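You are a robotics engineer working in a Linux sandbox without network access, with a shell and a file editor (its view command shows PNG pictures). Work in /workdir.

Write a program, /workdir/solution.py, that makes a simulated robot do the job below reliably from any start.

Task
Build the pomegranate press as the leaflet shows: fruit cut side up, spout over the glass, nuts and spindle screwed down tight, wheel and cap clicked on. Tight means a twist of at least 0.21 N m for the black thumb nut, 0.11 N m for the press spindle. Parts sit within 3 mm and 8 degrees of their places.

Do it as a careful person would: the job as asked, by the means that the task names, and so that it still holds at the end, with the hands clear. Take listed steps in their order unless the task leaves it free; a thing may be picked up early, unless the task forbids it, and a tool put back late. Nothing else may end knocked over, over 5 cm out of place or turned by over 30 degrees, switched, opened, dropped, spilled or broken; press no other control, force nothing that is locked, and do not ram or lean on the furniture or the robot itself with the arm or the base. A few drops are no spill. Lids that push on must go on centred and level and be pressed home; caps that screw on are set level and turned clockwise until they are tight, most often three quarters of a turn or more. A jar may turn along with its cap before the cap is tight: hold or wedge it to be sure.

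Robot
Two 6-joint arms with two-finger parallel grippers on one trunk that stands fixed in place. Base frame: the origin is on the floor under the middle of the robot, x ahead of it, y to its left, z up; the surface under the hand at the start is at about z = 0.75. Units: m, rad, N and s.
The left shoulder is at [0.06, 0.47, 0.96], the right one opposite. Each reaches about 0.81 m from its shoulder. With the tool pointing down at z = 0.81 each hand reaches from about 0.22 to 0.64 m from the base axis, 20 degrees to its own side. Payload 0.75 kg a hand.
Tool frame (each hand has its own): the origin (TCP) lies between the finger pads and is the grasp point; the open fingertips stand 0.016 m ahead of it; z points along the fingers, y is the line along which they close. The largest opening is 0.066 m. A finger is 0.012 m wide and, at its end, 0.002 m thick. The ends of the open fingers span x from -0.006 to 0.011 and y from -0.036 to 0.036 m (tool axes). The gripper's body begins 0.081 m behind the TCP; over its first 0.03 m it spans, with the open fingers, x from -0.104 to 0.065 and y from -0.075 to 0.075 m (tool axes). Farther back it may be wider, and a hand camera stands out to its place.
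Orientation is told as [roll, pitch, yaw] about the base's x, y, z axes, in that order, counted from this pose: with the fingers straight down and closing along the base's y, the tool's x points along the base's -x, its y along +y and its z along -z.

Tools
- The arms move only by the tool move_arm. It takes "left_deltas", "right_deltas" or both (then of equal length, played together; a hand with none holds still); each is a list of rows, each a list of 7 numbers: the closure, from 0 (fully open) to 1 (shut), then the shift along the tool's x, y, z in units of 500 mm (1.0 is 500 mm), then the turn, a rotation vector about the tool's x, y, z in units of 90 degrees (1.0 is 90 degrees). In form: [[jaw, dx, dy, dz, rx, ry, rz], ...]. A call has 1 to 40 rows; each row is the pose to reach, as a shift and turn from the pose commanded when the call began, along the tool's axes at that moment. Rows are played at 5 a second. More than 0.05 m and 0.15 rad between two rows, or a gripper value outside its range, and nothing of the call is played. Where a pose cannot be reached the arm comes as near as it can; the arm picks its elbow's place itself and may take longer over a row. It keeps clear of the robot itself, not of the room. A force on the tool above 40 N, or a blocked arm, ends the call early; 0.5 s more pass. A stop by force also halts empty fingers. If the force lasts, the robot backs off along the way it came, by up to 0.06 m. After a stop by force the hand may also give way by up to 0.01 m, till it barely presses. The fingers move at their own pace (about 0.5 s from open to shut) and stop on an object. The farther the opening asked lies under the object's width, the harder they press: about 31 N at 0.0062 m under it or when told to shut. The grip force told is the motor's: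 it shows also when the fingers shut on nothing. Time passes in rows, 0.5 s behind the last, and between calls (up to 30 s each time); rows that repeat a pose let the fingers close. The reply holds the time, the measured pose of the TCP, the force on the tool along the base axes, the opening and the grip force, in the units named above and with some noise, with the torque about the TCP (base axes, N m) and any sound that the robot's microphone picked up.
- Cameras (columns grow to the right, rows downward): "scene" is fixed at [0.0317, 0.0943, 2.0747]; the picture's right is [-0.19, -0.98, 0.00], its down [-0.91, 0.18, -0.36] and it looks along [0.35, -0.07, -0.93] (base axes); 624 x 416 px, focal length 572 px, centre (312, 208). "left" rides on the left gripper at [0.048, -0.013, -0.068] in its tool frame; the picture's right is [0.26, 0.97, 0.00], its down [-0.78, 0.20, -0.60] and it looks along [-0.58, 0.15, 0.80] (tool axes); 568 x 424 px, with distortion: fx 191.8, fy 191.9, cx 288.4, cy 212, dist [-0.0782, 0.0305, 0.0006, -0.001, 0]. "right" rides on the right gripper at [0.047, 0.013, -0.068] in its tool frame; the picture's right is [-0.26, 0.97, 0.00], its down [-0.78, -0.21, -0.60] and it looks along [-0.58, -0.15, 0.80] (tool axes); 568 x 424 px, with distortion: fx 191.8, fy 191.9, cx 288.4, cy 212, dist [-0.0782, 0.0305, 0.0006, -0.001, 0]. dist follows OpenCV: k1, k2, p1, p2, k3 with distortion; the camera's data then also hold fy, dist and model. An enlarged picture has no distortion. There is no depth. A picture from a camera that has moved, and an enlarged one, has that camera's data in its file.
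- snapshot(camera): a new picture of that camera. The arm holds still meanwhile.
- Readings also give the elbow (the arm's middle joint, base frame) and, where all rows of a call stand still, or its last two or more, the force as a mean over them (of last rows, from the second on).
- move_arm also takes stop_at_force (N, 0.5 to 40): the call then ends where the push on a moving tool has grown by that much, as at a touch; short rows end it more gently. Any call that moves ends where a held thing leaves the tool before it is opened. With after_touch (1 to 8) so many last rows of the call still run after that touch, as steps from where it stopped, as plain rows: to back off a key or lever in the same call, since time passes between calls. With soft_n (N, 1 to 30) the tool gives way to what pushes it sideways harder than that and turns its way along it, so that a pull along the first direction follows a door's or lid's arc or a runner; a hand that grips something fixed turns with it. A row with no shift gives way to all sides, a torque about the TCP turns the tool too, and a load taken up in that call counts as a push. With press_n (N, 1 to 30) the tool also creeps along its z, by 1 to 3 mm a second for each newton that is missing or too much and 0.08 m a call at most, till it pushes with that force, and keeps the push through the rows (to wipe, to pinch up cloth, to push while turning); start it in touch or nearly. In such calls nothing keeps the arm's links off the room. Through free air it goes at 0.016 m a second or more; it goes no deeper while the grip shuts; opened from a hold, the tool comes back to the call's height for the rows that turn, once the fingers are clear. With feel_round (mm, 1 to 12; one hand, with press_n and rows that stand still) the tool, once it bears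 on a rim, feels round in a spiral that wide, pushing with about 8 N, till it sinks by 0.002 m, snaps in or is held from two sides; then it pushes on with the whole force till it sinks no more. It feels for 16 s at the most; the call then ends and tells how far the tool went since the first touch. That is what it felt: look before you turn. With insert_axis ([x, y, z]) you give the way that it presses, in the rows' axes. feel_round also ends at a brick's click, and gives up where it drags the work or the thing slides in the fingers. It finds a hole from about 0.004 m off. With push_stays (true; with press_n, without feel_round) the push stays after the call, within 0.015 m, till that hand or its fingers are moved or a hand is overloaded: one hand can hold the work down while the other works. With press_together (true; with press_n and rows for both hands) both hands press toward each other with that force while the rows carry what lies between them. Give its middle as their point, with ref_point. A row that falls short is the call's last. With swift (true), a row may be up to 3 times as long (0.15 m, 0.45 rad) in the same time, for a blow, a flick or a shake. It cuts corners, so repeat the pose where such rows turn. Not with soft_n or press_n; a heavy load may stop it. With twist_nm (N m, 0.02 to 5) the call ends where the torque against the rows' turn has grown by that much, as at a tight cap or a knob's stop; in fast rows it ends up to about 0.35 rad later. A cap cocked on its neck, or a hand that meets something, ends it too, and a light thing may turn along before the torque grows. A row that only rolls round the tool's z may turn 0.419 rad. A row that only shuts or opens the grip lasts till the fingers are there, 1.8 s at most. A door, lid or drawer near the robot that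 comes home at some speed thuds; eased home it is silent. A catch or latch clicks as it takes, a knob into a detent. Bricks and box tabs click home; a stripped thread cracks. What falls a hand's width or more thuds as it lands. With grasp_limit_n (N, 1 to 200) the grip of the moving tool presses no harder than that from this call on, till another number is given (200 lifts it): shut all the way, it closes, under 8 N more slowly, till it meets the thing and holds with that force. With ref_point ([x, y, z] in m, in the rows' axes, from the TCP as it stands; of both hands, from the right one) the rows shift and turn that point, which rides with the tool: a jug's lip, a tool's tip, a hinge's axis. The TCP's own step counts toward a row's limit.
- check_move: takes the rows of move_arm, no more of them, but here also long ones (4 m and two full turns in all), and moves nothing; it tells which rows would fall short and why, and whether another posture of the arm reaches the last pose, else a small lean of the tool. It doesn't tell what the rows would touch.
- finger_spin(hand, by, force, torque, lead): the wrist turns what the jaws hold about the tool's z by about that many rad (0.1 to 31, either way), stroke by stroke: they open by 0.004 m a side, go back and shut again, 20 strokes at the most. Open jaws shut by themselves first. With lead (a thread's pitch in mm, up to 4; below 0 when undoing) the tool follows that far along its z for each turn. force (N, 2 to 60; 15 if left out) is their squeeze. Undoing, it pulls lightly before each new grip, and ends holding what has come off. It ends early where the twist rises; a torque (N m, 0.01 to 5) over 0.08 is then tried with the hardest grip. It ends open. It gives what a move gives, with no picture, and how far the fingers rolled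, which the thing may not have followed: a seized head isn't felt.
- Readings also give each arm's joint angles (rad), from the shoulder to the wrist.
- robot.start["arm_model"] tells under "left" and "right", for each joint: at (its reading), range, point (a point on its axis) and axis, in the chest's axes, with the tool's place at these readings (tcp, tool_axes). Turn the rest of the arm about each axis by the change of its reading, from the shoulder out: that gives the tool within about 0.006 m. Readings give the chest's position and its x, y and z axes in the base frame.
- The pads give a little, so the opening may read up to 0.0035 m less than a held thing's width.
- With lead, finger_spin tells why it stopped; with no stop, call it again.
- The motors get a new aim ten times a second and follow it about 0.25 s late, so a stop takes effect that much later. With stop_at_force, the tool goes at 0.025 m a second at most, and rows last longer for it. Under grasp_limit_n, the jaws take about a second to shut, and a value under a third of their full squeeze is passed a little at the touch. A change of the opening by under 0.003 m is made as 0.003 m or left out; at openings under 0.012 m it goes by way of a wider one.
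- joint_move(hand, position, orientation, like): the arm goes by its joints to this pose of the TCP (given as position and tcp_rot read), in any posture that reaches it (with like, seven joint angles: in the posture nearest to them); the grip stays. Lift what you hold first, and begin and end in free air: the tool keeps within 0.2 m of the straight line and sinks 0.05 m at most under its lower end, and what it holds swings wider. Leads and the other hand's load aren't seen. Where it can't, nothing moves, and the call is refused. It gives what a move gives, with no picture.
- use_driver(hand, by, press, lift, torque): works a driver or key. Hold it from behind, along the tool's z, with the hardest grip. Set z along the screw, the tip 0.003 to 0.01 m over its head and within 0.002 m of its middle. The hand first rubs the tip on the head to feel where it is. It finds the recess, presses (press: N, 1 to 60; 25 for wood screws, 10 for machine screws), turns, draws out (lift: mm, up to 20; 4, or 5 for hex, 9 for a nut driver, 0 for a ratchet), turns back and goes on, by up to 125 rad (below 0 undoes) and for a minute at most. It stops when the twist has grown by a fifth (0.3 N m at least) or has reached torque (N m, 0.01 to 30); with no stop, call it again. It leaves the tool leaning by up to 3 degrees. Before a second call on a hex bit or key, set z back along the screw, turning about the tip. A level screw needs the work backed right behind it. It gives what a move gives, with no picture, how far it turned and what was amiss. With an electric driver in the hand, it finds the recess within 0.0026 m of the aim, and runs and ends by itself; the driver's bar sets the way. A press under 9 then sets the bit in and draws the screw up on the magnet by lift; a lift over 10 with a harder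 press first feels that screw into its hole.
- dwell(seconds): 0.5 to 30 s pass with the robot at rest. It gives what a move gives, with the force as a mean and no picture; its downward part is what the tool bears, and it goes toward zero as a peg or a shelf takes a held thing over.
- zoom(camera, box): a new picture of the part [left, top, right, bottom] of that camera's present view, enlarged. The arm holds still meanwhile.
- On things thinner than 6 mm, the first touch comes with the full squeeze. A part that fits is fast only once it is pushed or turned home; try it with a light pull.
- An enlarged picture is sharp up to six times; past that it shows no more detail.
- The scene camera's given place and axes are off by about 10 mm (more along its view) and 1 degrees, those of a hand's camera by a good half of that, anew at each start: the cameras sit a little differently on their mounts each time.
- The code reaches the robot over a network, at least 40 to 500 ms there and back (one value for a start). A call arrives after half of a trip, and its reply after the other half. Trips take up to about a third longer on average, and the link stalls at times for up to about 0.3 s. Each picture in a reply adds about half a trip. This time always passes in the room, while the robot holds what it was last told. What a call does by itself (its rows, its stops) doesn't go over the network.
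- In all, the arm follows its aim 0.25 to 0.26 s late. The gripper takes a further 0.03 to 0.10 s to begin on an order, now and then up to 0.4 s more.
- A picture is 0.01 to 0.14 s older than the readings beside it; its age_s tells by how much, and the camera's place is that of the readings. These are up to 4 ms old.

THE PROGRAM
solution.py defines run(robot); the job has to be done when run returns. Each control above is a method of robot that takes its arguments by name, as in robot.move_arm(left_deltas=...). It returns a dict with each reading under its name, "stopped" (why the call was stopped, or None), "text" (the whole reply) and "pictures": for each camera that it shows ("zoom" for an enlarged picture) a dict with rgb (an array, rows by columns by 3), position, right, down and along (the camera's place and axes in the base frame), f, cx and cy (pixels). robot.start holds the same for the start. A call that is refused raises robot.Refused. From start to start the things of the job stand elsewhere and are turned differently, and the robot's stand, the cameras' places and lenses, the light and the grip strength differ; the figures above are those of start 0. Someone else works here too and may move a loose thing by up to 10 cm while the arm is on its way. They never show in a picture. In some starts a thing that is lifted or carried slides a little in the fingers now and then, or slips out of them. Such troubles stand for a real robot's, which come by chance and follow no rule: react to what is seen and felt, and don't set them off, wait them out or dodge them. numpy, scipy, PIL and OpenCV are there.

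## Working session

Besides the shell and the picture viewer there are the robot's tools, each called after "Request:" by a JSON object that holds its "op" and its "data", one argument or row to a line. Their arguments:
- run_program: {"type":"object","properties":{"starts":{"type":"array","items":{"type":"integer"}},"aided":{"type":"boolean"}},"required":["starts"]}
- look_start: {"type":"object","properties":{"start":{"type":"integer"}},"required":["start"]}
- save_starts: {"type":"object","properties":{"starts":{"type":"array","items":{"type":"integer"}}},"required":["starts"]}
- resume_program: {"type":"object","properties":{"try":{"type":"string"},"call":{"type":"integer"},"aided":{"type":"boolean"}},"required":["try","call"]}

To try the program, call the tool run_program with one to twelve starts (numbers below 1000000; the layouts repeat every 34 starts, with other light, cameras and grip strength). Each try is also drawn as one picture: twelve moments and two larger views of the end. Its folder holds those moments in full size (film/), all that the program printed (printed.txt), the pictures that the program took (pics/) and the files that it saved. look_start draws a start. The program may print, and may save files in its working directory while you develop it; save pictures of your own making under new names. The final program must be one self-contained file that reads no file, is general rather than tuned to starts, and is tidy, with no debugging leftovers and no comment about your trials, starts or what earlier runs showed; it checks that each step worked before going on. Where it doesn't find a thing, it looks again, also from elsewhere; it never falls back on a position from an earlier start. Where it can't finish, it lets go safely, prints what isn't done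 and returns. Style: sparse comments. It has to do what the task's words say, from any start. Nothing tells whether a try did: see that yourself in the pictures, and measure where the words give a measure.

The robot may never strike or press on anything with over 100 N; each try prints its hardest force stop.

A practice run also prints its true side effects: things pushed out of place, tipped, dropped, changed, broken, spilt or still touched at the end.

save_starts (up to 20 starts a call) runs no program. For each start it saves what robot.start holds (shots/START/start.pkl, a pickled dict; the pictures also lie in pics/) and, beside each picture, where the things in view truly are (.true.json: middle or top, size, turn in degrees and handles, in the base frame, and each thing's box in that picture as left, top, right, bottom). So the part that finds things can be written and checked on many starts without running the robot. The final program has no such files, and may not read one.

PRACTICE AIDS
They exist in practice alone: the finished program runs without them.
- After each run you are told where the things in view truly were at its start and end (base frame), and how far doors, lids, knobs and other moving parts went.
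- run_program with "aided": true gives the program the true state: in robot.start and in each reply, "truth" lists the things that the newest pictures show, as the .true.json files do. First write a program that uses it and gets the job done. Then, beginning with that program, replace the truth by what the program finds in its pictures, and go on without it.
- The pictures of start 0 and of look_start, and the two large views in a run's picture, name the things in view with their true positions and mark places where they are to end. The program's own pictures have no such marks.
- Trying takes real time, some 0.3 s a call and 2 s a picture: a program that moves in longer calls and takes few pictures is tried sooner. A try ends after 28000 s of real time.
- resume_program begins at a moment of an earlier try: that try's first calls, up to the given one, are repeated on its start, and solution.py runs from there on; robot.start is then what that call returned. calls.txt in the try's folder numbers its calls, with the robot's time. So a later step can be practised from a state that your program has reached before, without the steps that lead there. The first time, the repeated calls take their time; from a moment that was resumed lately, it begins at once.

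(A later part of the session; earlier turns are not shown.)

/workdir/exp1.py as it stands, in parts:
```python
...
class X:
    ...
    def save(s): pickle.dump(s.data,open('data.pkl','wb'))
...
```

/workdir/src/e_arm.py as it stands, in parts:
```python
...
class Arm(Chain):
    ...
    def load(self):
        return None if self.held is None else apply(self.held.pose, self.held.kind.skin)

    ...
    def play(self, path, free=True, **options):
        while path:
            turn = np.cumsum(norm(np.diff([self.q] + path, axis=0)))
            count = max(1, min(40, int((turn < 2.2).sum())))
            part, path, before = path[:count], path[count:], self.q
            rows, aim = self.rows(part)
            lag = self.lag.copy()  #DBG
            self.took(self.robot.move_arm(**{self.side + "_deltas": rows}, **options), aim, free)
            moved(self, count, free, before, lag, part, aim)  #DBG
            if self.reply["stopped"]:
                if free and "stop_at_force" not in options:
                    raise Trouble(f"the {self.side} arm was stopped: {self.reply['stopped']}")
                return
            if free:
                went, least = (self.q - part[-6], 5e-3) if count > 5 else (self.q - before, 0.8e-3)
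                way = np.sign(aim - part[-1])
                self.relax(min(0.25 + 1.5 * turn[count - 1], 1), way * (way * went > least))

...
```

```bash
cd /workdir && cat > sheet.py <<'EOF'
import sys,glob,os,json
from PIL import Image, ImageDraw
def sheet(run, nums, out, cols=6, w=260):
    h=int(w*0.75); rows=(len(nums)+cols-1)//cols
    M=Image.new('RGB',(w*cols,h*rows))
    for k,n in enumerate(nums):
        im=Image.open(f'runs/{run}/pics/{n:03d}_zoom.png').convert('RGB'); im.thumbnail((w,h),Image.LANCZOS)
        ImageDraw.Draw(im).text((2,2),str(n),fill=(0,255,0))
        M.paste(im,((k%cols)*w,(k//cols)*h))
    M.save(out)
def numbers(run,a,b,hand=True):
    ns=sorted(int(os.path.basename(f).split('_')[0]) for f in glob.glob(f'runs/{run}/pics/*_zoom.png'))
    return [n for n in ns if a<=n<=b and (json.load(open(f'runs/{run}/pics/{n:03d}_zoom.json'))['position'][2]<1.4)==hand]
if __name__=='__main__':
    run=sys.argv[1]; cols=int(sys.argv[2]); w=int(sys.argv[3]); spec=sys.argv[4]
    nums=numbers(run,*map(int,spec.split('-'))) if '-' in spec else list(map(int,spec.split(',')))
    sheet(run,nums,'v/sheet.png',cols,w); print(len(nums))
EOF
python sheet.py 061_start162 6 260 360-640
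```

```text
67
```

View /workdir/v/sheet.png

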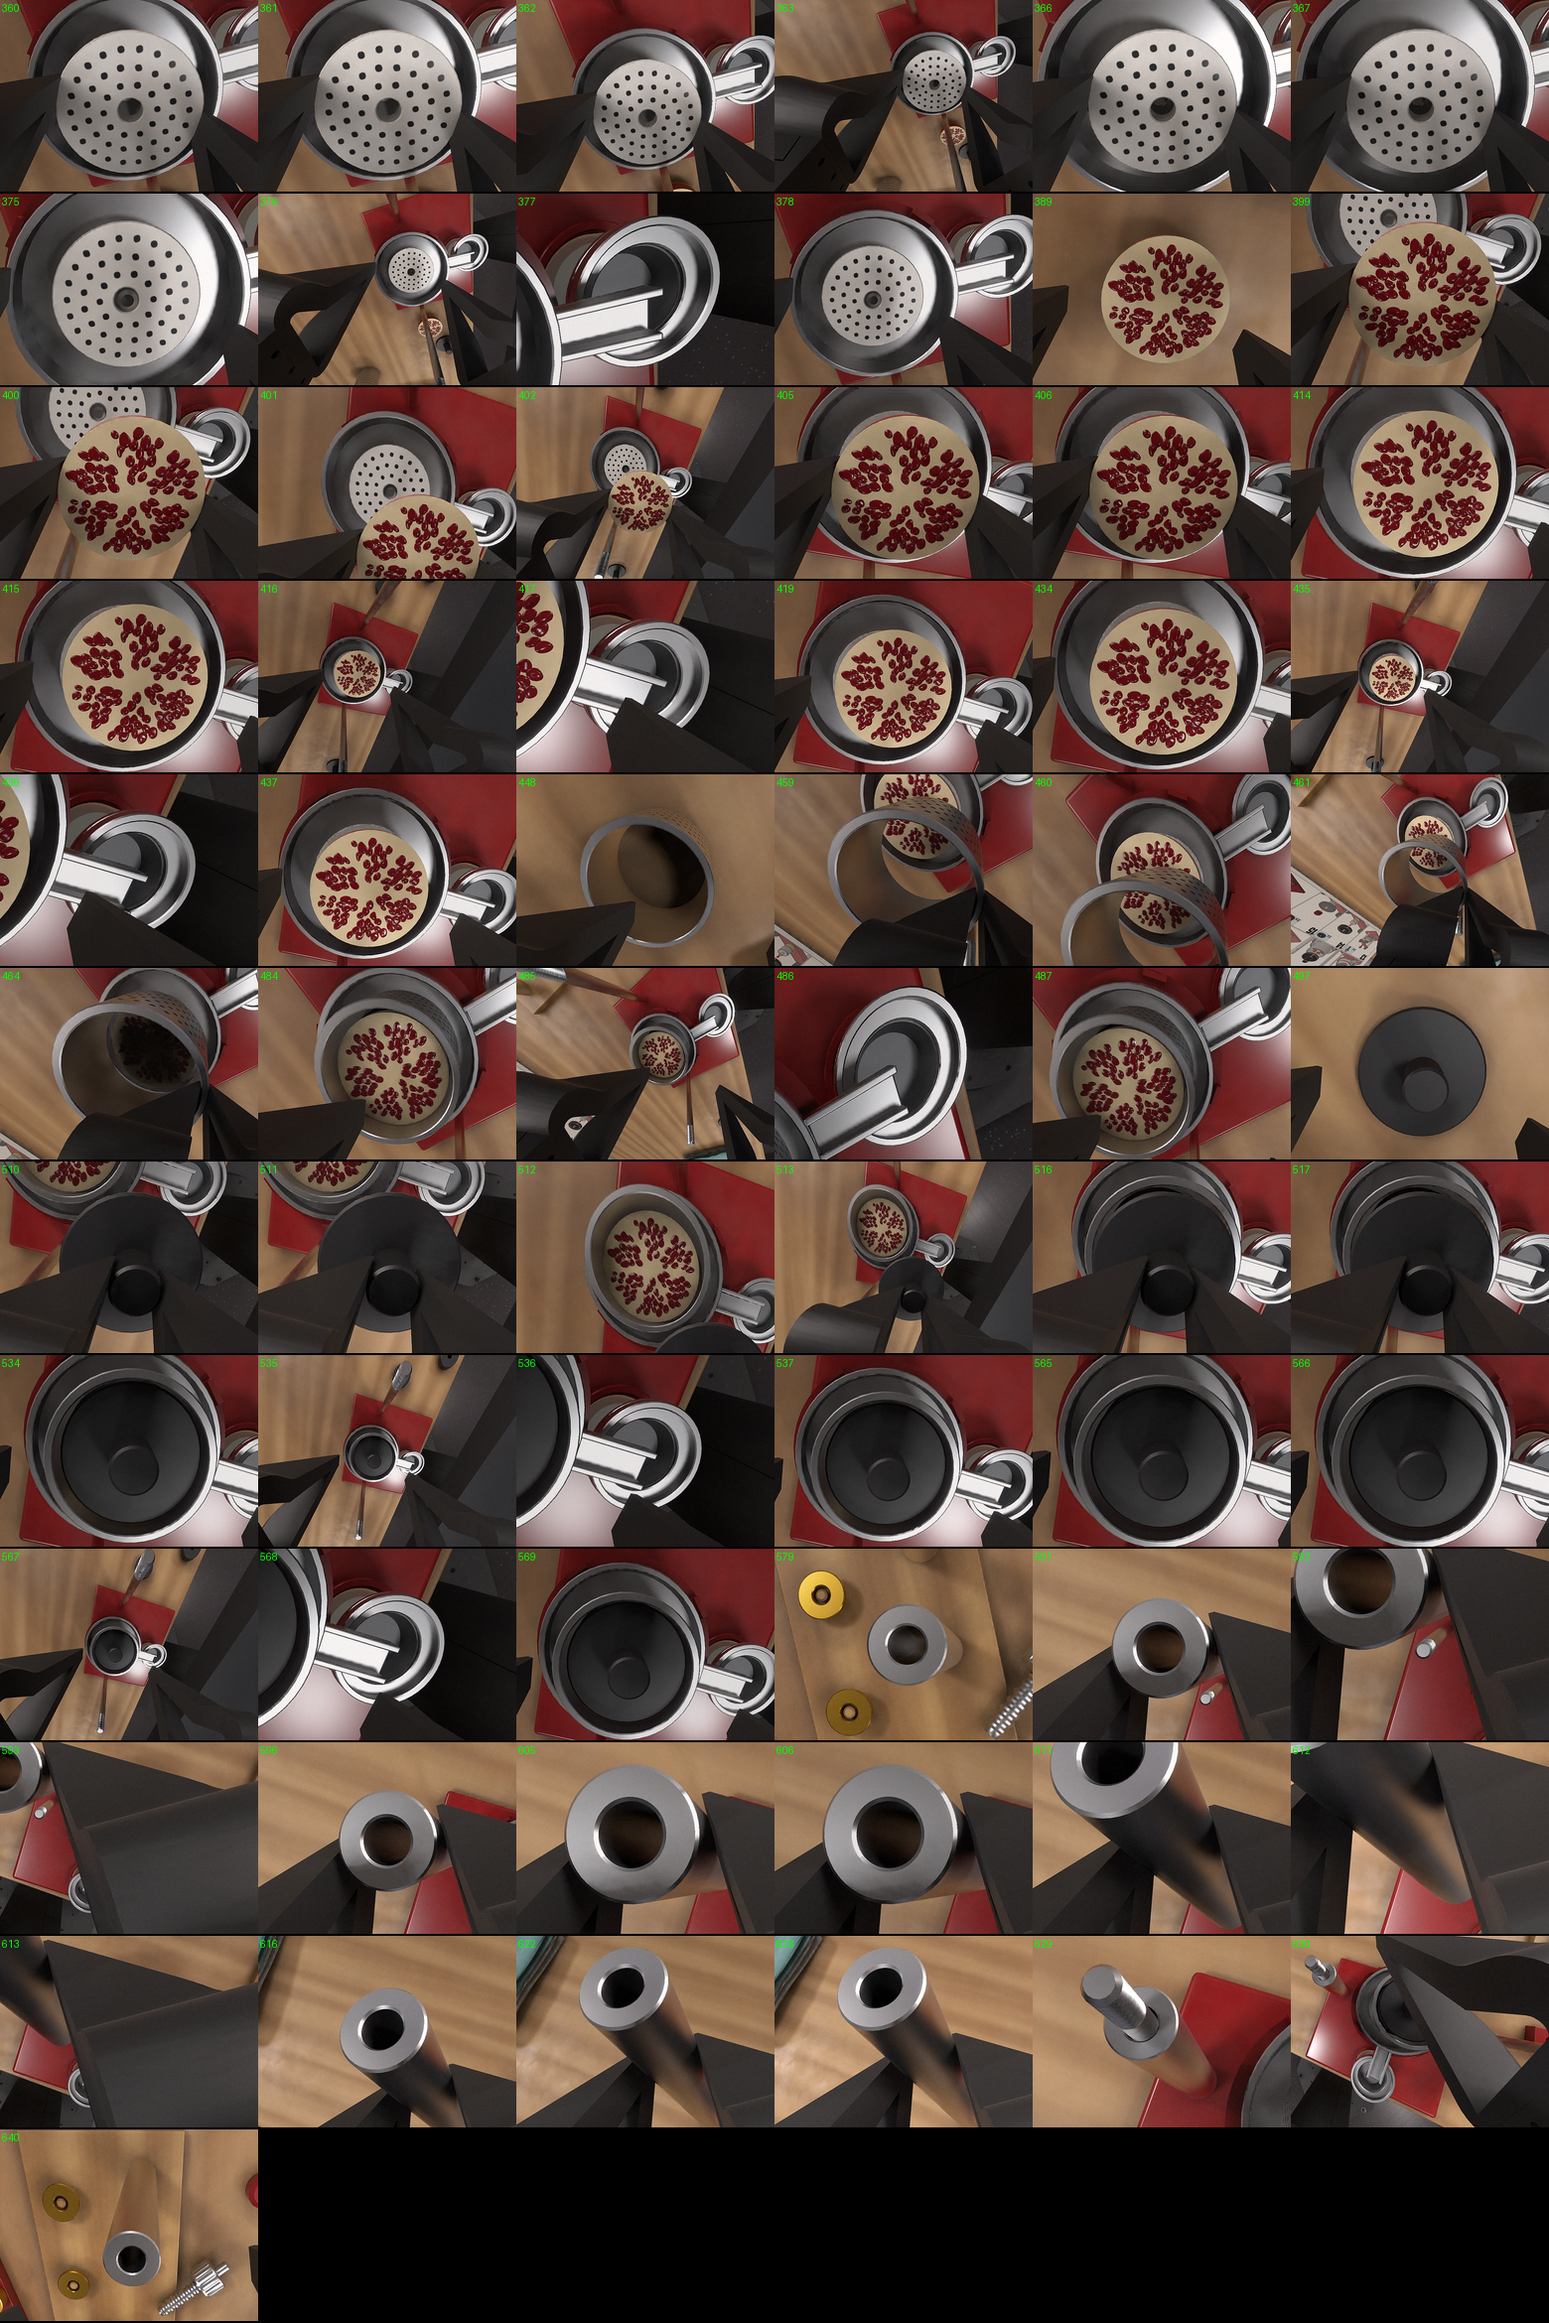

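```bash
cd /workdir && cat > crop.py <<'EOF'
import sys,json,numpy as np
from PIL import Image, ImageDraw
from sheet import numbers
run=sys.argv[1]; a,b=map(int,sys.argv[2].split('-')); P=np.array(list(map(float,sys.argv[3].split(',')))); R=float(sys.argv[4])
ims=[]
for n in numbers(run,a,b,False):
    d=json.load(open(f'runs/{run}/pics/{n:03d}_zoom.json')); im=Image.open(f'runs/{run}/pics/{n:03d}_zoom.png').convert('RGB')
    v=P-d['position']; z=v@d['along']; u=d['cx']+d['f']*(v@d['right'])/z; w=d['cy']+d['f']*(v@d['down'])/z; r=d['f']*R/z
    if r*.6<u<im.width-r*.6 and r*.6<w<im.height-r*.6 and (not ims or n-ims[-1][0]>3):
        c=im.transform((380,380),Image.EXTENT,(u-r,w-r,u+r,w+r),Image.BICUBIC); ImageDraw.Draw(c).text((2,2),str(n),fill=(0,255,0)); ims.append((n,c))
cols=4; M=Image.new('RGB',(380*cols,380*((len(ims)+cols-1)//cols)))
for k,(n,c) in enumerate(ims): M.paste(c,(380*(k%cols),380*(k//cols)))
M.save('v/crop.png'); print([n for n,_ in ims])
EOF
python crop.py 061_start162 570-720 0.377,-0.04,0.87 0.075; sed -n '540,640p' runs/061_start162/calls.txt | tr '\n' ';' | sed 's/ s / /g; s/move_arm/m/g'
```

```text
[575, 637, 676, 714]
540 863.8 m;541 869.7 m;542 874.9 m;543 877.0 m;544 877.1 zoom;545 877.3 zoom;546 877.4 zoom;547 880.1 m;548 881.3 m;549 881.4 zoom;550 882.5 m;551 883.4 m;552 884.4 m;553 885.6 m;554 886.6 m;555 888.4 m;556 905.1 m;557 905.2 zoom;558 905.3 zoom;559 909.1 m;560 911.8 m;561 914.0 m;562 916.1 m;563 916.2 zoom;564 917.0 zoom;565 917.2 zoom;566 920.6 m;567 921.8 m;568 921.9 zoom;569 923.8 m;570 924.7 m;571 925.7 m;572 927.5 m;573 938.0 m;574 938.0 zoom;575 938.2 zoom;576 945.1 m;577 945.9 m;578 948.1 m;579 949.1 m;580 950.5 m;581 950.5 zoom;582 950.6 zoom;583 957.8 m;584 963.8 m;585 963.8 zoom;586 964.0 zoom;587 964.1 zoom;588 964.2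 zoom;589 971.1 m;590 974.3 m;591 974.4 zoom;592 975.5 m;593 976.9 m;594 977.9 m;595 978.9 m;596 979.9 m;597 981.7 m;598 982.8 m;599 985.2 m;600 989.6 m;601 989.7 zoom;602 990.0 zoom;603 990.1 zoom;604 992.8 m;605 994.1 m;606 994.2 zoom;607 995.3 m;608 996.3 m;609 997.3 m;610 998.3 m;611 999.4 m;612 1001.0 m;613 1009.3 m;614 1010.3 m;615 1012.1 m;616 1013.3 m;617 1014.7 m;618 1014.8 zoom;619 1014.9 zoom;620 1015.0 zoom;621 1019.6 m;622 1022.4 m;623 1022.4 zoom;624 1022.5 zoom;625 1022.6 zoom;626 1022.8 zoom;627 1029.8 m;628 1031.4 m;629 1031.4 zoom;630 1032.6 m;631 1034.0 m;632 1035.0 m;633 1036.0 m;634 1037.3 m;635 1038.6 m;636 1039.9 m;637 1044.9 m;638 1046.3 m;639 1046.4 zoom;640 1046.7 zoom;
```

View /workdir/v/crop.png

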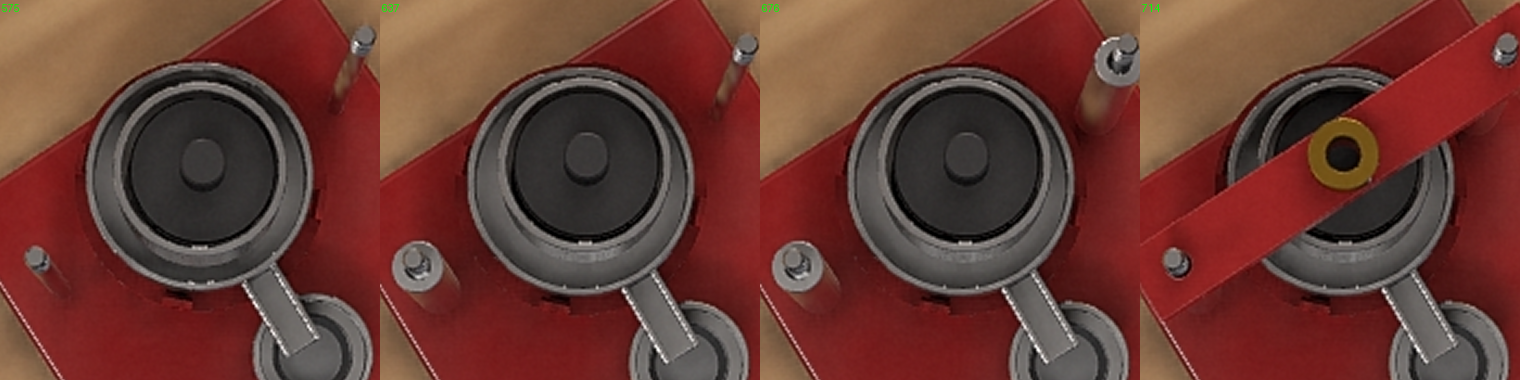

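```bash
cd /workdir && cat src/i_skills.py
```

```text
# ---------------------------------------------------------------- taking and setting down

HOVER = 6 * MM
MIDDLE = np.array([0.4, 0.0])


def resting_poses(thing):
    """The ways in which a thing may be left on the table, at the origin."""
    kind = thing.kind
    upright = [frame((0, 0, TABLE), rz(yaw)) for yaw in np.arange(0, kind.symmetry or 0.1, 30 * DEG)]
    if thing.name != "spindle" and not (lies(thing.T) and (thing.name == "column" or thing.name == "glass" and not thing.holder)):
        return upright
    slope = math.asin(thing.T[2, 2]) if abs(thing.T[2, 2]) < 0.25 else 10 * DEG * (thing.name == "spindle")
    poses = [lying((0, 0, 0), yaw, slope, kind) for yaw in np.arange(8) * math.pi / 4]
    return [raised(T, TABLE - apply(T, kind.skin)[:, 2].min()) for T in poses] + upright * (thing.name not in RODS)


class Handler(Cell):
    """Takes things and sets them down."""

    def above(self, arm, T, height):
        """Joint readings over a pose of the tool, this high or as near to it as the arm comes."""
        best = q = arm.readings(T)
        if q is None:
            raise Trouble("a pose is out of reach")
        for rise in (height / 2, height):
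            leg = lifted(arm, q, T[2, 3] + rise)
            best = best if leg is None else leg[-1]
        return best

    def has_room(self, arm, T):
        """Tells whether the arm and the hand's body keep off the things at this pose of the tool."""
        q = arm.readings(T)
        return q is not None and clearance(arm, q, TRUNK, arm.opening, exempt=self.obstacles(), floor=False) > -2.5 * MM

    def lookout(self, arm, T, height, thing):
        """Joint readings for a look at a thing: from over a pose of the tool where that shows it well."""
        for rise in height + np.arange(5) * 0.015 if not lies(thing.T) else ():
            q = self.above(arm, T, rise)
            if arm.covers(apply(inv(arm.tool(q)) @ thing.T, thing.kind.skin)).mean() > 0.95:
                return q
        return self.overlook(arm, thing, self.above(arm, T, height))

    def overlook(self, arm, thing, near):
        """Joint readings, not far from given ones, from which the hand's camera looks down on a thing."""
        marks, options = apply(thing.T, thing.kind.skin), []
        rays = [ry(-angle * DEG)[:, 2] for angle in (12, 40)]
        for azimuth, tilt, ray, far in itertools.product(np.arange(12) * math.tau / 12, TILTS[:13], rays, (0.14, 0.18, 0.24)):
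            T = hand_pose(marks.mean(0), azimuth, tilt, arm.mount[:3, 3] * (1, 0, 1) + far * ray)
            q = arm.readings(T)
            if q is not None and arm.covers(apply(inv(T), marks)).all():
                options.append((6 * T[2, :3] @ ray + 0.2 * norm(q - near) + 5 * far + 0.2 * strain(q), q))
        obstacles, others = self.obstacles(), self.blockers(arm, thing)[1:]
        for _, q in sorted(options, key=lambda option: option[0]):
            eye = arm.camera(q)[0][:3, 3]
            hidden = np.any([shape.hides(apply(inv(T), marks + 3 * MM * UP), apply(inv(T), eye)) for shape, T in others], 0)
            if clearance(arm, q, obstacles, arm.opening) > 0.02 and (thing.parent or hidden.mean() < 0.2):
                return q
        return near

    def come_to(self, arm, q):
        """Goes straight to joint readings where the tool hardly turns on the way, and else by a free way."""
        if norm(offset(arm.T, arm.tool(q))[3:]) < 0.2 and norm(offset(arm.T, arm.tool(q))[:2]) < 0.03:
            arm.line(arm.tool(q))
        else:
            self.travel(arm, q, gap=0.006)

    def find_close(self, arm, thing):
        """Measures a thing that is about to be taken; tells how far it is from where it was thought to be."""
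        before = thing.T
        if thing.tumbled:
            return self.find_tumbled_close(arm, thing)
        if lies(before):
            return self.find_lying_close(arm, thing)
        turn = 3 if thing.kind.symmetry else 0.01
        lean = 0.3 if thing.parent is None else 1.5
        view, expected, fits = self.aim(arm, thing, 0.0125), thing.kind, {}
        for name in [thing.name] if thing.parent else thing.guises:
            thing.kind = KINDS[name]
            fits[thing.kind] = self.sight(arm, thing, [5, 5, 1.5], [lean, lean, turn], view)
        thing.kind = max(fits, key=lambda kind: fits[kind].score + 0.09 * (kind is KINDS[thing.name]))
        fit = fits[thing.kind]
        if fit.score < 0.25:
            thing.lose()
        thing.T = fit.T if thing.parent else level(fit.T, fit.T[2, 3])
        if thing.kind is not expected:
            raise Trouble(f"the {thing.name} stands the other way up")
        return norm(offset(before, fit.T)[:2])

    def find_tumbled_close(self, arm, thing):
        before, fit = thing.middle, self.sight(arm, thing, [3, 3, 3], [4, 4, 4 if thing.kind.symmetry else 0.01])
        if fit.score < 0.45:
            thing.lose()
        thing.T = fit.T
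        return norm(thing.middle - before)

    def find_lying_close(self, arm, thing):
        kind, before = thing.kind, thing.T
        view = self.aim(arm, thing, 0.02)
        centre = [*apply(before, (0, 0, kind.at)), bearing(before), math.asin(before[2, 2])]
        if thing.name in RODS:
            sights, sigma = [(view, view.steeliness(2.5))], np.array([5 * MM, 5 * MM, 1.5 * MM, 8 * DEG, 6 * DEG])
            fit = match_metal(sights, kind, centre, sigma)
            for yaw in centre[3] + np.arange(4) * math.pi / 2 if thing.name == "spindle" else ():
                other = match_metal(sights, kind, [*centre[:3], yaw, 5 * DEG], sigma * (1.6, 1.6, 1, 4, 1))
                fit = other if other.score > fit.score + 0.02 else fit
        else:
            yaws = centre[3] + math.pi * np.arange(1 if thing.name in REVERSIBLE else 2)
            fit = locate_fallen(view, self.blockers(arm, thing), kind, thing.middle, yaws)
        keep(view, [(kind.shape, fit.T)], thing.name)  #DBG
        log(f"  lying {thing.name} score {fit.score:.2f} tilt {tilt_of(fit.T) / DEG:.0f} {mmdeg(offset(before, fit.T))}")  #DBG
        if fit.score < 0.3:
            thing.lose()
        thing.T = fit.T
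        return norm(apply(fit.T, (0, 0, kind.at)) - centre[:3]) + 0.02 * abs(wrap(bearing(fit.T) - centre[3]))

    def examine(self, thing):
        """Looks closely at a thing if it lies on its side, since its direction is hard to tell from afar."""
        arm = min(self.arms, key=lambda arm: norm(arm.shoulder - thing.middle))
        q = self.overlook(arm, thing, arm.q) if lies(thing.T) else arm.q
        if q is not arm.q:
            self.travel(arm, q)
            self.find_close(arm, thing)

    def grasp(self, arm, thing, grip):
        """Looks closely at a thing and brings the open fingers round it."""
        if arm.jaw > 0:
            arm.set_jaw(FULL_OPENING)
        for _ in range(2):
            goal = thing.T @ grip_pose(thing.kind, *grip)
            over = thing.obstacles()[:, 7].max() - goal[2, 3] + 0.022
            self.travel(arm, self.lookout(arm, goal, over + 0.015 + 0.03 * max(lean_of(goal), 0), thing))
            if self.find_close(arm, thing) < 0.012 and self.has_room(arm, thing.T @ grip_pose(thing.kind, *grip)):
                return self.reach_round(arm, thing, grip)
            if self.source(thing).price(arm, grip_pose(thing.kind, *grip)) == math.inf:
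                break
        raise Trouble(f"the {thing.name} has shifted")

    def reach_round(self, arm, thing, grip):
        goal, aside = thing.T @ grip_pose(thing.kind, *grip), run_in(thing, thing.T)
        over, entry = thing.obstacles()[:, 7].max() - goal[2, 3] + 0.022, shifted(goal, aside)
        arm.set_jaw(thing.kind.ajar if thing.parent is self.base else thing.kind.open)
        self.come_to(arm, self.above(arm, entry, over - 0.002))
        if norm(arm.stray(entry, (0, 0, 0))[:2]) > 6 * MM and arm.readings(raised(entry, over - 0.008), arm.q) is not None:
            arm.line(raised(entry, over - 0.008))
        arm.settle(raised(entry, arm.T[2, 3] - entry[2, 3]), within=1.0 * MM, slack=4 * MM, tries=3)
        if aside.any():
            arm.line(entry, 0.008)
        arm.line(raised(goal, 1.0 * MM), 0.008)
        arm.settle(goal, within=0.8 * MM, slack=1.2 * MM, tries=4)

    def seize(self, arm, thing, grip):
        """Shuts the fingers; tells whether they hold the thing."""
        kind, play = thing.kind, (15 if grip[3] else 5) * MM
        arm.set_jaw(0, kind.force)
        if not max(kind.width - play, 0.4 * kind.width) < arm.opening < kind.width + play:
            return False
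        thing.mount(arm)
        thing.pose[1, 3] -= apply(thing.pose, rz(grip[0]) @ (0, grip[2] * kind.aside, kind.bulge if grip[3] else kind.at))[1]
        arm.held, arm.gripped, arm.as_taken = thing, arm.opening, thing.pose.copy()
        return True

    def close_on(self, arm, thing, grip):
        if not self.seize(arm, thing, grip):
            self.release(arm, thing)
            raise Trouble(f"the fingers did not close on the {thing.name}")

    def pick(self, arm, thing, grip):
        log(f"pick {thing.name} {arm.side} az {grip[0] / DEG:.0f} tilt {grip[1] / DEG:.0f} {grip[2]}")  #DBG
        rise = self.rise_of(thing)
        self.grasp(arm, thing, grip)
        self.close_on(arm, thing, grip)
        self.lift(arm, raised(arm.T, rise))

    def lift(self, arm, goal):
        """Goes up to a pose, and on till the readings show that it has got there."""
        arm.line(goal, 0.008)
        if goal[2, 3] - arm.T[2, 3] > 3 * MM:
            arm.settle(goal, within=3 * MM, slack=3 * MM, tries=3)

    def rise_of(self, thing):
        """How far a thing has to go straight up to come free."""
        if thing.parent is self.rack:
            return (0.045 if thing.name == "column" else 0.008) + HOVER
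        return 0.012 if thing.parent is None else max(thing.seat.start()[2, 3] + thing.seat.rise - thing.pose[2, 3], 0) + HOVER

    def withdraw(self, arm, thing):
        height = thing.obstacles()[:, 7].max() + 0.022
        for T in (raised(arm.T, max(height - arm.T[2, 3], 0.005)), raised(arm.T, 0.012)):
            if arm.readings(T, arm.q) is not None:
                return arm.line(T, 0.012)

    def sight_held(self, arm, insist=True):
        thing = arm.held
        view = self.aim(arm, thing, 8 * MM)
        turn = [3, 3, 2.5] if thing.kind.aside else [1, 3, 1.5]
        fit = self.sight(arm, thing, [1.5, 0.5, 1.5], turn, view, arm.T @ frame((0, 0, 0.01)))
        if fit.score > 0.2:
            thing.T = fit.T
        elif insist:
            raise Trouble(f"the {thing.name} does not sit in the fingers as it should")
        return view

    def put(self, arm, parent):
        thing, arm.held = arm.held, None
        thing.mount(parent)
        self.release(arm, thing)

    def release(self, arm, thing):
        arm.set_jaw(thing.kind.ajar)
        arm.relax()
        self.withdraw(arm, thing)
        self.open_up(arm)

    def open_up(self, arm):
        """Raises the empty hand till its fingers have room to open fully, and opens it."""
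        swept = apply(arm.T, np.vstack([finger_points(opening) for opening in np.linspace(arm.opening, FULL_OPENING, 6)]))
        rise = next((h for h in np.arange(12) * 0.01 if distances(swept + h * UP, self.obstacles()).min() > 2 * MM), 0)
        if rise:
            arm.follow([lifted(arm, arm.q, arm.T[2, 3] + rise) or [arm.q]], 0.012)
        arm.set_jaw(FULL_OPENING)

    def sink(self, arm, goal, depth, speed, **options):
        """Lowers the tool toward `depth` under the goal; tells how far above the goal it has stayed."""
        leg = arm.leg(arm.q, raised(goal, -depth))
        if leg is None:
            raise Trouble("the way down is out of reach")
        arm.follow([leg], speed, free=False, **options)
        log(f"  sink {mmdeg(-arm.stray(goal, (0, 0, 0.01)))}")  #DBG
        return arm.T[2, 3] - goal[2, 3]

    def set_down(self, arm, T, measure=True):
        """Stands the held thing on the table."""
        thing = arm.held
        self.travel(arm, self.above(arm, raised(T, 0.012) @ inv(thing.pose), 0.015))
        if measure and not lies(T):
            self.sight_held(arm, False)
        goal = T @ inv(thing.pose)
        if not self.has_room(arm, goal):
            raise Trouble(f"the {thing.name} has turned too far in the fingers to be set down there")
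        arm.line(raised(goal, 5 * MM), 0.012)
        self.sink(arm, goal, 3.5 * MM, 0.003)
        self.put(arm, None)
        thing.T = thing.T if lies(T) else level(thing.T)

    def spots(self, thing, near, avoid=None, count=10):
        """Free poses on the table for a thing, well apart, and as near to a point as may be."""
        step = 4 * MM
        grid = np.stack(np.meshgrid(np.arange(0.2, 0.7, step), np.arange(-0.5, 0.6, step), indexing="ij"), -1)
        points = np.c_[grid.reshape(-1, 2), np.full(grid[..., 0].size, TABLE)]
        others = self.obstacles(thing) if avoid is None else np.vstack([self.obstacles(thing), avoid])
        others[:, 6] = 0
        inland, bare = self.ground(points)
        room = np.float32(np.min([distances(points, others, False), inland + 0.004, bare + 0.014], 0).reshape(grid.shape[:2]))
        attitudes, found = resting_poses(thing), []
        for T in attitudes:
            footprint = np.zeros((81, 81), np.uint8)
            for skin in thing.kind.skins:
                cv2.fillConvexPoly(footprint, cv2.convexHull(np.int32(apply(T, skin)[:, 1::-1] / step + 40.5)), 1)
            free = cv2.erode(room, footprint, borderValue=0)
            price = np.where(free > 0.015, norm(grid - near[:2]) + 3 * np.maximum(0.04 - free, 0), np.inf)
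            for _ in range(max(count // len(attitudes), count // 3)):
                if price.min() < np.inf:
                    spot = grid[np.unravel_index(price.argmin(), price.shape)]
                    found.append(shifted(T, (*spot, 0)))
                    price[norm(grid - spot) < 0.045] = np.inf
        return found

    def stances(self, thing, T, rise, seat=False):
        return Stances(thing, T, rise, self.obstacles(thing), seat)

    def source(self, thing):
        return self.stances(thing, thing.T, self.rise_of(thing), thing.parent is self.base)

    def choose_top(self, thing):
        """Counts that end of a lying tube as its top at which it is the easier to take."""
        def effort(T):
            source = self.stances(thing, T, self.rise_of(thing))
            usable = [hold for hold in holds(thing, T) if abs(hold[0]) < 65 * DEG]
            return min([math.inf] + [price for hold in usable for arm in self.arms for price, _ in source.options(arm, hold)])

        thing.T = min(thing.T, thing.T @ thing.kind.flip, key=effort)

    def move_over(self, carry, thing, spot):
        self.pick(carry.arm, thing, carry.grip)
        self.set_down(carry.arm, spot @ frame(R=rz(carry.turn)))

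    def meeting(self, giver, taker, azimuth):
        """Joint readings at which one hand holds out its thing's far end to the other, and the grip for that end."""
        thing, obstacles, options = giver.held, self.obstacles(), []
        places = itertools.product((0.34, 0.4, 0.46), (-0.1, 0, 0.1), (0.93, 1.0, 1.07, 1.14))
        for place, roll, side in itertools.product(places, np.arange(12) * math.tau / 12, (-1, 1)):
            T, grip = frame(place, rx(giver.sign * math.pi / 2) @ rz(roll)), (side * math.pi / 2 - azimuth, 0, 1, 0)
            goal = T @ thing.kind.flip @ grip_pose(KINDS[thing.name], *grip)
            stations = (giver, T @ inv(thing.pose)), (taker, goal @ frame(-0.07 * UP)), (taker, goal)
            stations = [(arm, arm.readings(pose)) for arm, pose in (*stations, (giver, stations[0][1] @ frame(-0.06 * UP)))]
            if all(q is not None and clearance(arm, q, obstacles, FULL_OPENING) > 0.03 for arm, q in stations):
                price = sum(strain(q) + 0.2 * abs(q[5]) for _, q in stations) + 5 * place[2]
                options.append((price, stations[0][1], stations[1][1], grip))
        if not options:
            raise Trouble("the hands cannot meet")
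        return min(options, key=lambda option: option[0])[1:]

    def turn_over(self, thing):
        """Takes a thing that stands on its head and passes it to the other hand, which takes it by its top."""
        source, kind = self.source(thing), KINDS[thing.name]
        options = [(price, arm, (azimuth, *hold)) for hold, arm in itertools.product(holds(thing, thing.T), self.arms)
                   for price, azimuth in source.options(arm, hold)]
        if not options:
            self.clear_round(thing)
            raise Trouble(f"the upturned {thing.name} cannot be taken")
        _, giver, grip = min(options, key=lambda option: option[0])
        taker = self.arms[giver is self.arms[0]]
        self.pick(giver, thing, grip)
        offer, wait, grip = self.meeting(giver, taker, grip[0])
        self.travel(giver, offer)
        self.travel(taker, wait, alone=False)
        for distance in (0.035, 0):
            fit = self.sight(taker, thing, [4, 4, 4], [2, 2, 2])
            thing.T = fit.T if fit.score > 0.25 else thing.T
            goal = thing.T @ kind.flip @ grip_pose(kind, *grip) @ frame(-distance * UP)
            taker.line(goal, 0.008)
            taker.settle(goal, within=1 * MM, tries=3)
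        taken = self.seize(taker, thing, grip)
        if taken:
            giver.held, thing.kind, thing.pose = None, kind, thing.pose @ kind.flip
            taker.as_taken = thing.pose
        empty = giver if taken else taker
        empty.set_jaw(FULL_OPENING)
        for arm in self.arms:
            arm.read(empty.reply)
            arm.relax()
        empty.line(empty.T @ frame(-0.06 * UP), 0.012)
        if not taken:
            raise Trouble(f"the {taker.side} hand did not get hold of the {thing.name}")

    def put_away(self, arm):
        """Leaves the held thing on a free spot; one that has rolled far in the fingers is left for the table to right."""
        thing = arm.held
        places = arm.T[:2, 3], MIDDLE - (0, 0.15 * arm.sign), MIDDLE - (0, 0.35 * arm.sign)
        for (measure, pose), near in itertools.product(((True, thing.pose), (False, arm.as_taken)), places):
            thing.pose, options = pose, []
            tips, obstacles = apply(inv(pose), finger_points(thing.kind.open)), self.obstacles()
            for spot, turn in itertools.product(self.spots(thing, near), np.arange(0, math.tau, thing.kind.symmetry or 15 * DEG)):
                spot = spot @ frame(R=rz(turn))
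                gap = max(0.0, TABLE + 0.5 * MM - apply(spot, tips)[:, 2].min())
                if gap < 0.012:
                    price = Stances(thing, raised(spot, gap), 0.02, obstacles).price(arm, inv(pose))
                    options.append((price + gap / MM, raised(spot, gap)))
            price, spot = min(options, key=lambda option: option[0], default=(math.inf, None))
            if price < math.inf:
                return self.set_down(arm, spot, measure)
        raise Trouble(f"there is no place to put the {thing.name} down")

    def let_go(self):
        """Gets both hands empty and up from the things."""
        for arm in self.arms:
            if arm.held is None and arm.jaw > 0:
                arm.set_jaw(min(arm.opening + 0.01, FULL_OPENING))
                arm.relax()
                arm.follow([lifted(arm, arm.q, max(1.0, arm.T[2, 3])) or [arm.q]])
                arm.set_jaw(FULL_OPENING)
        for arm in self.arms:
            if arm.held is not None:
                self.put_away(arm)
```

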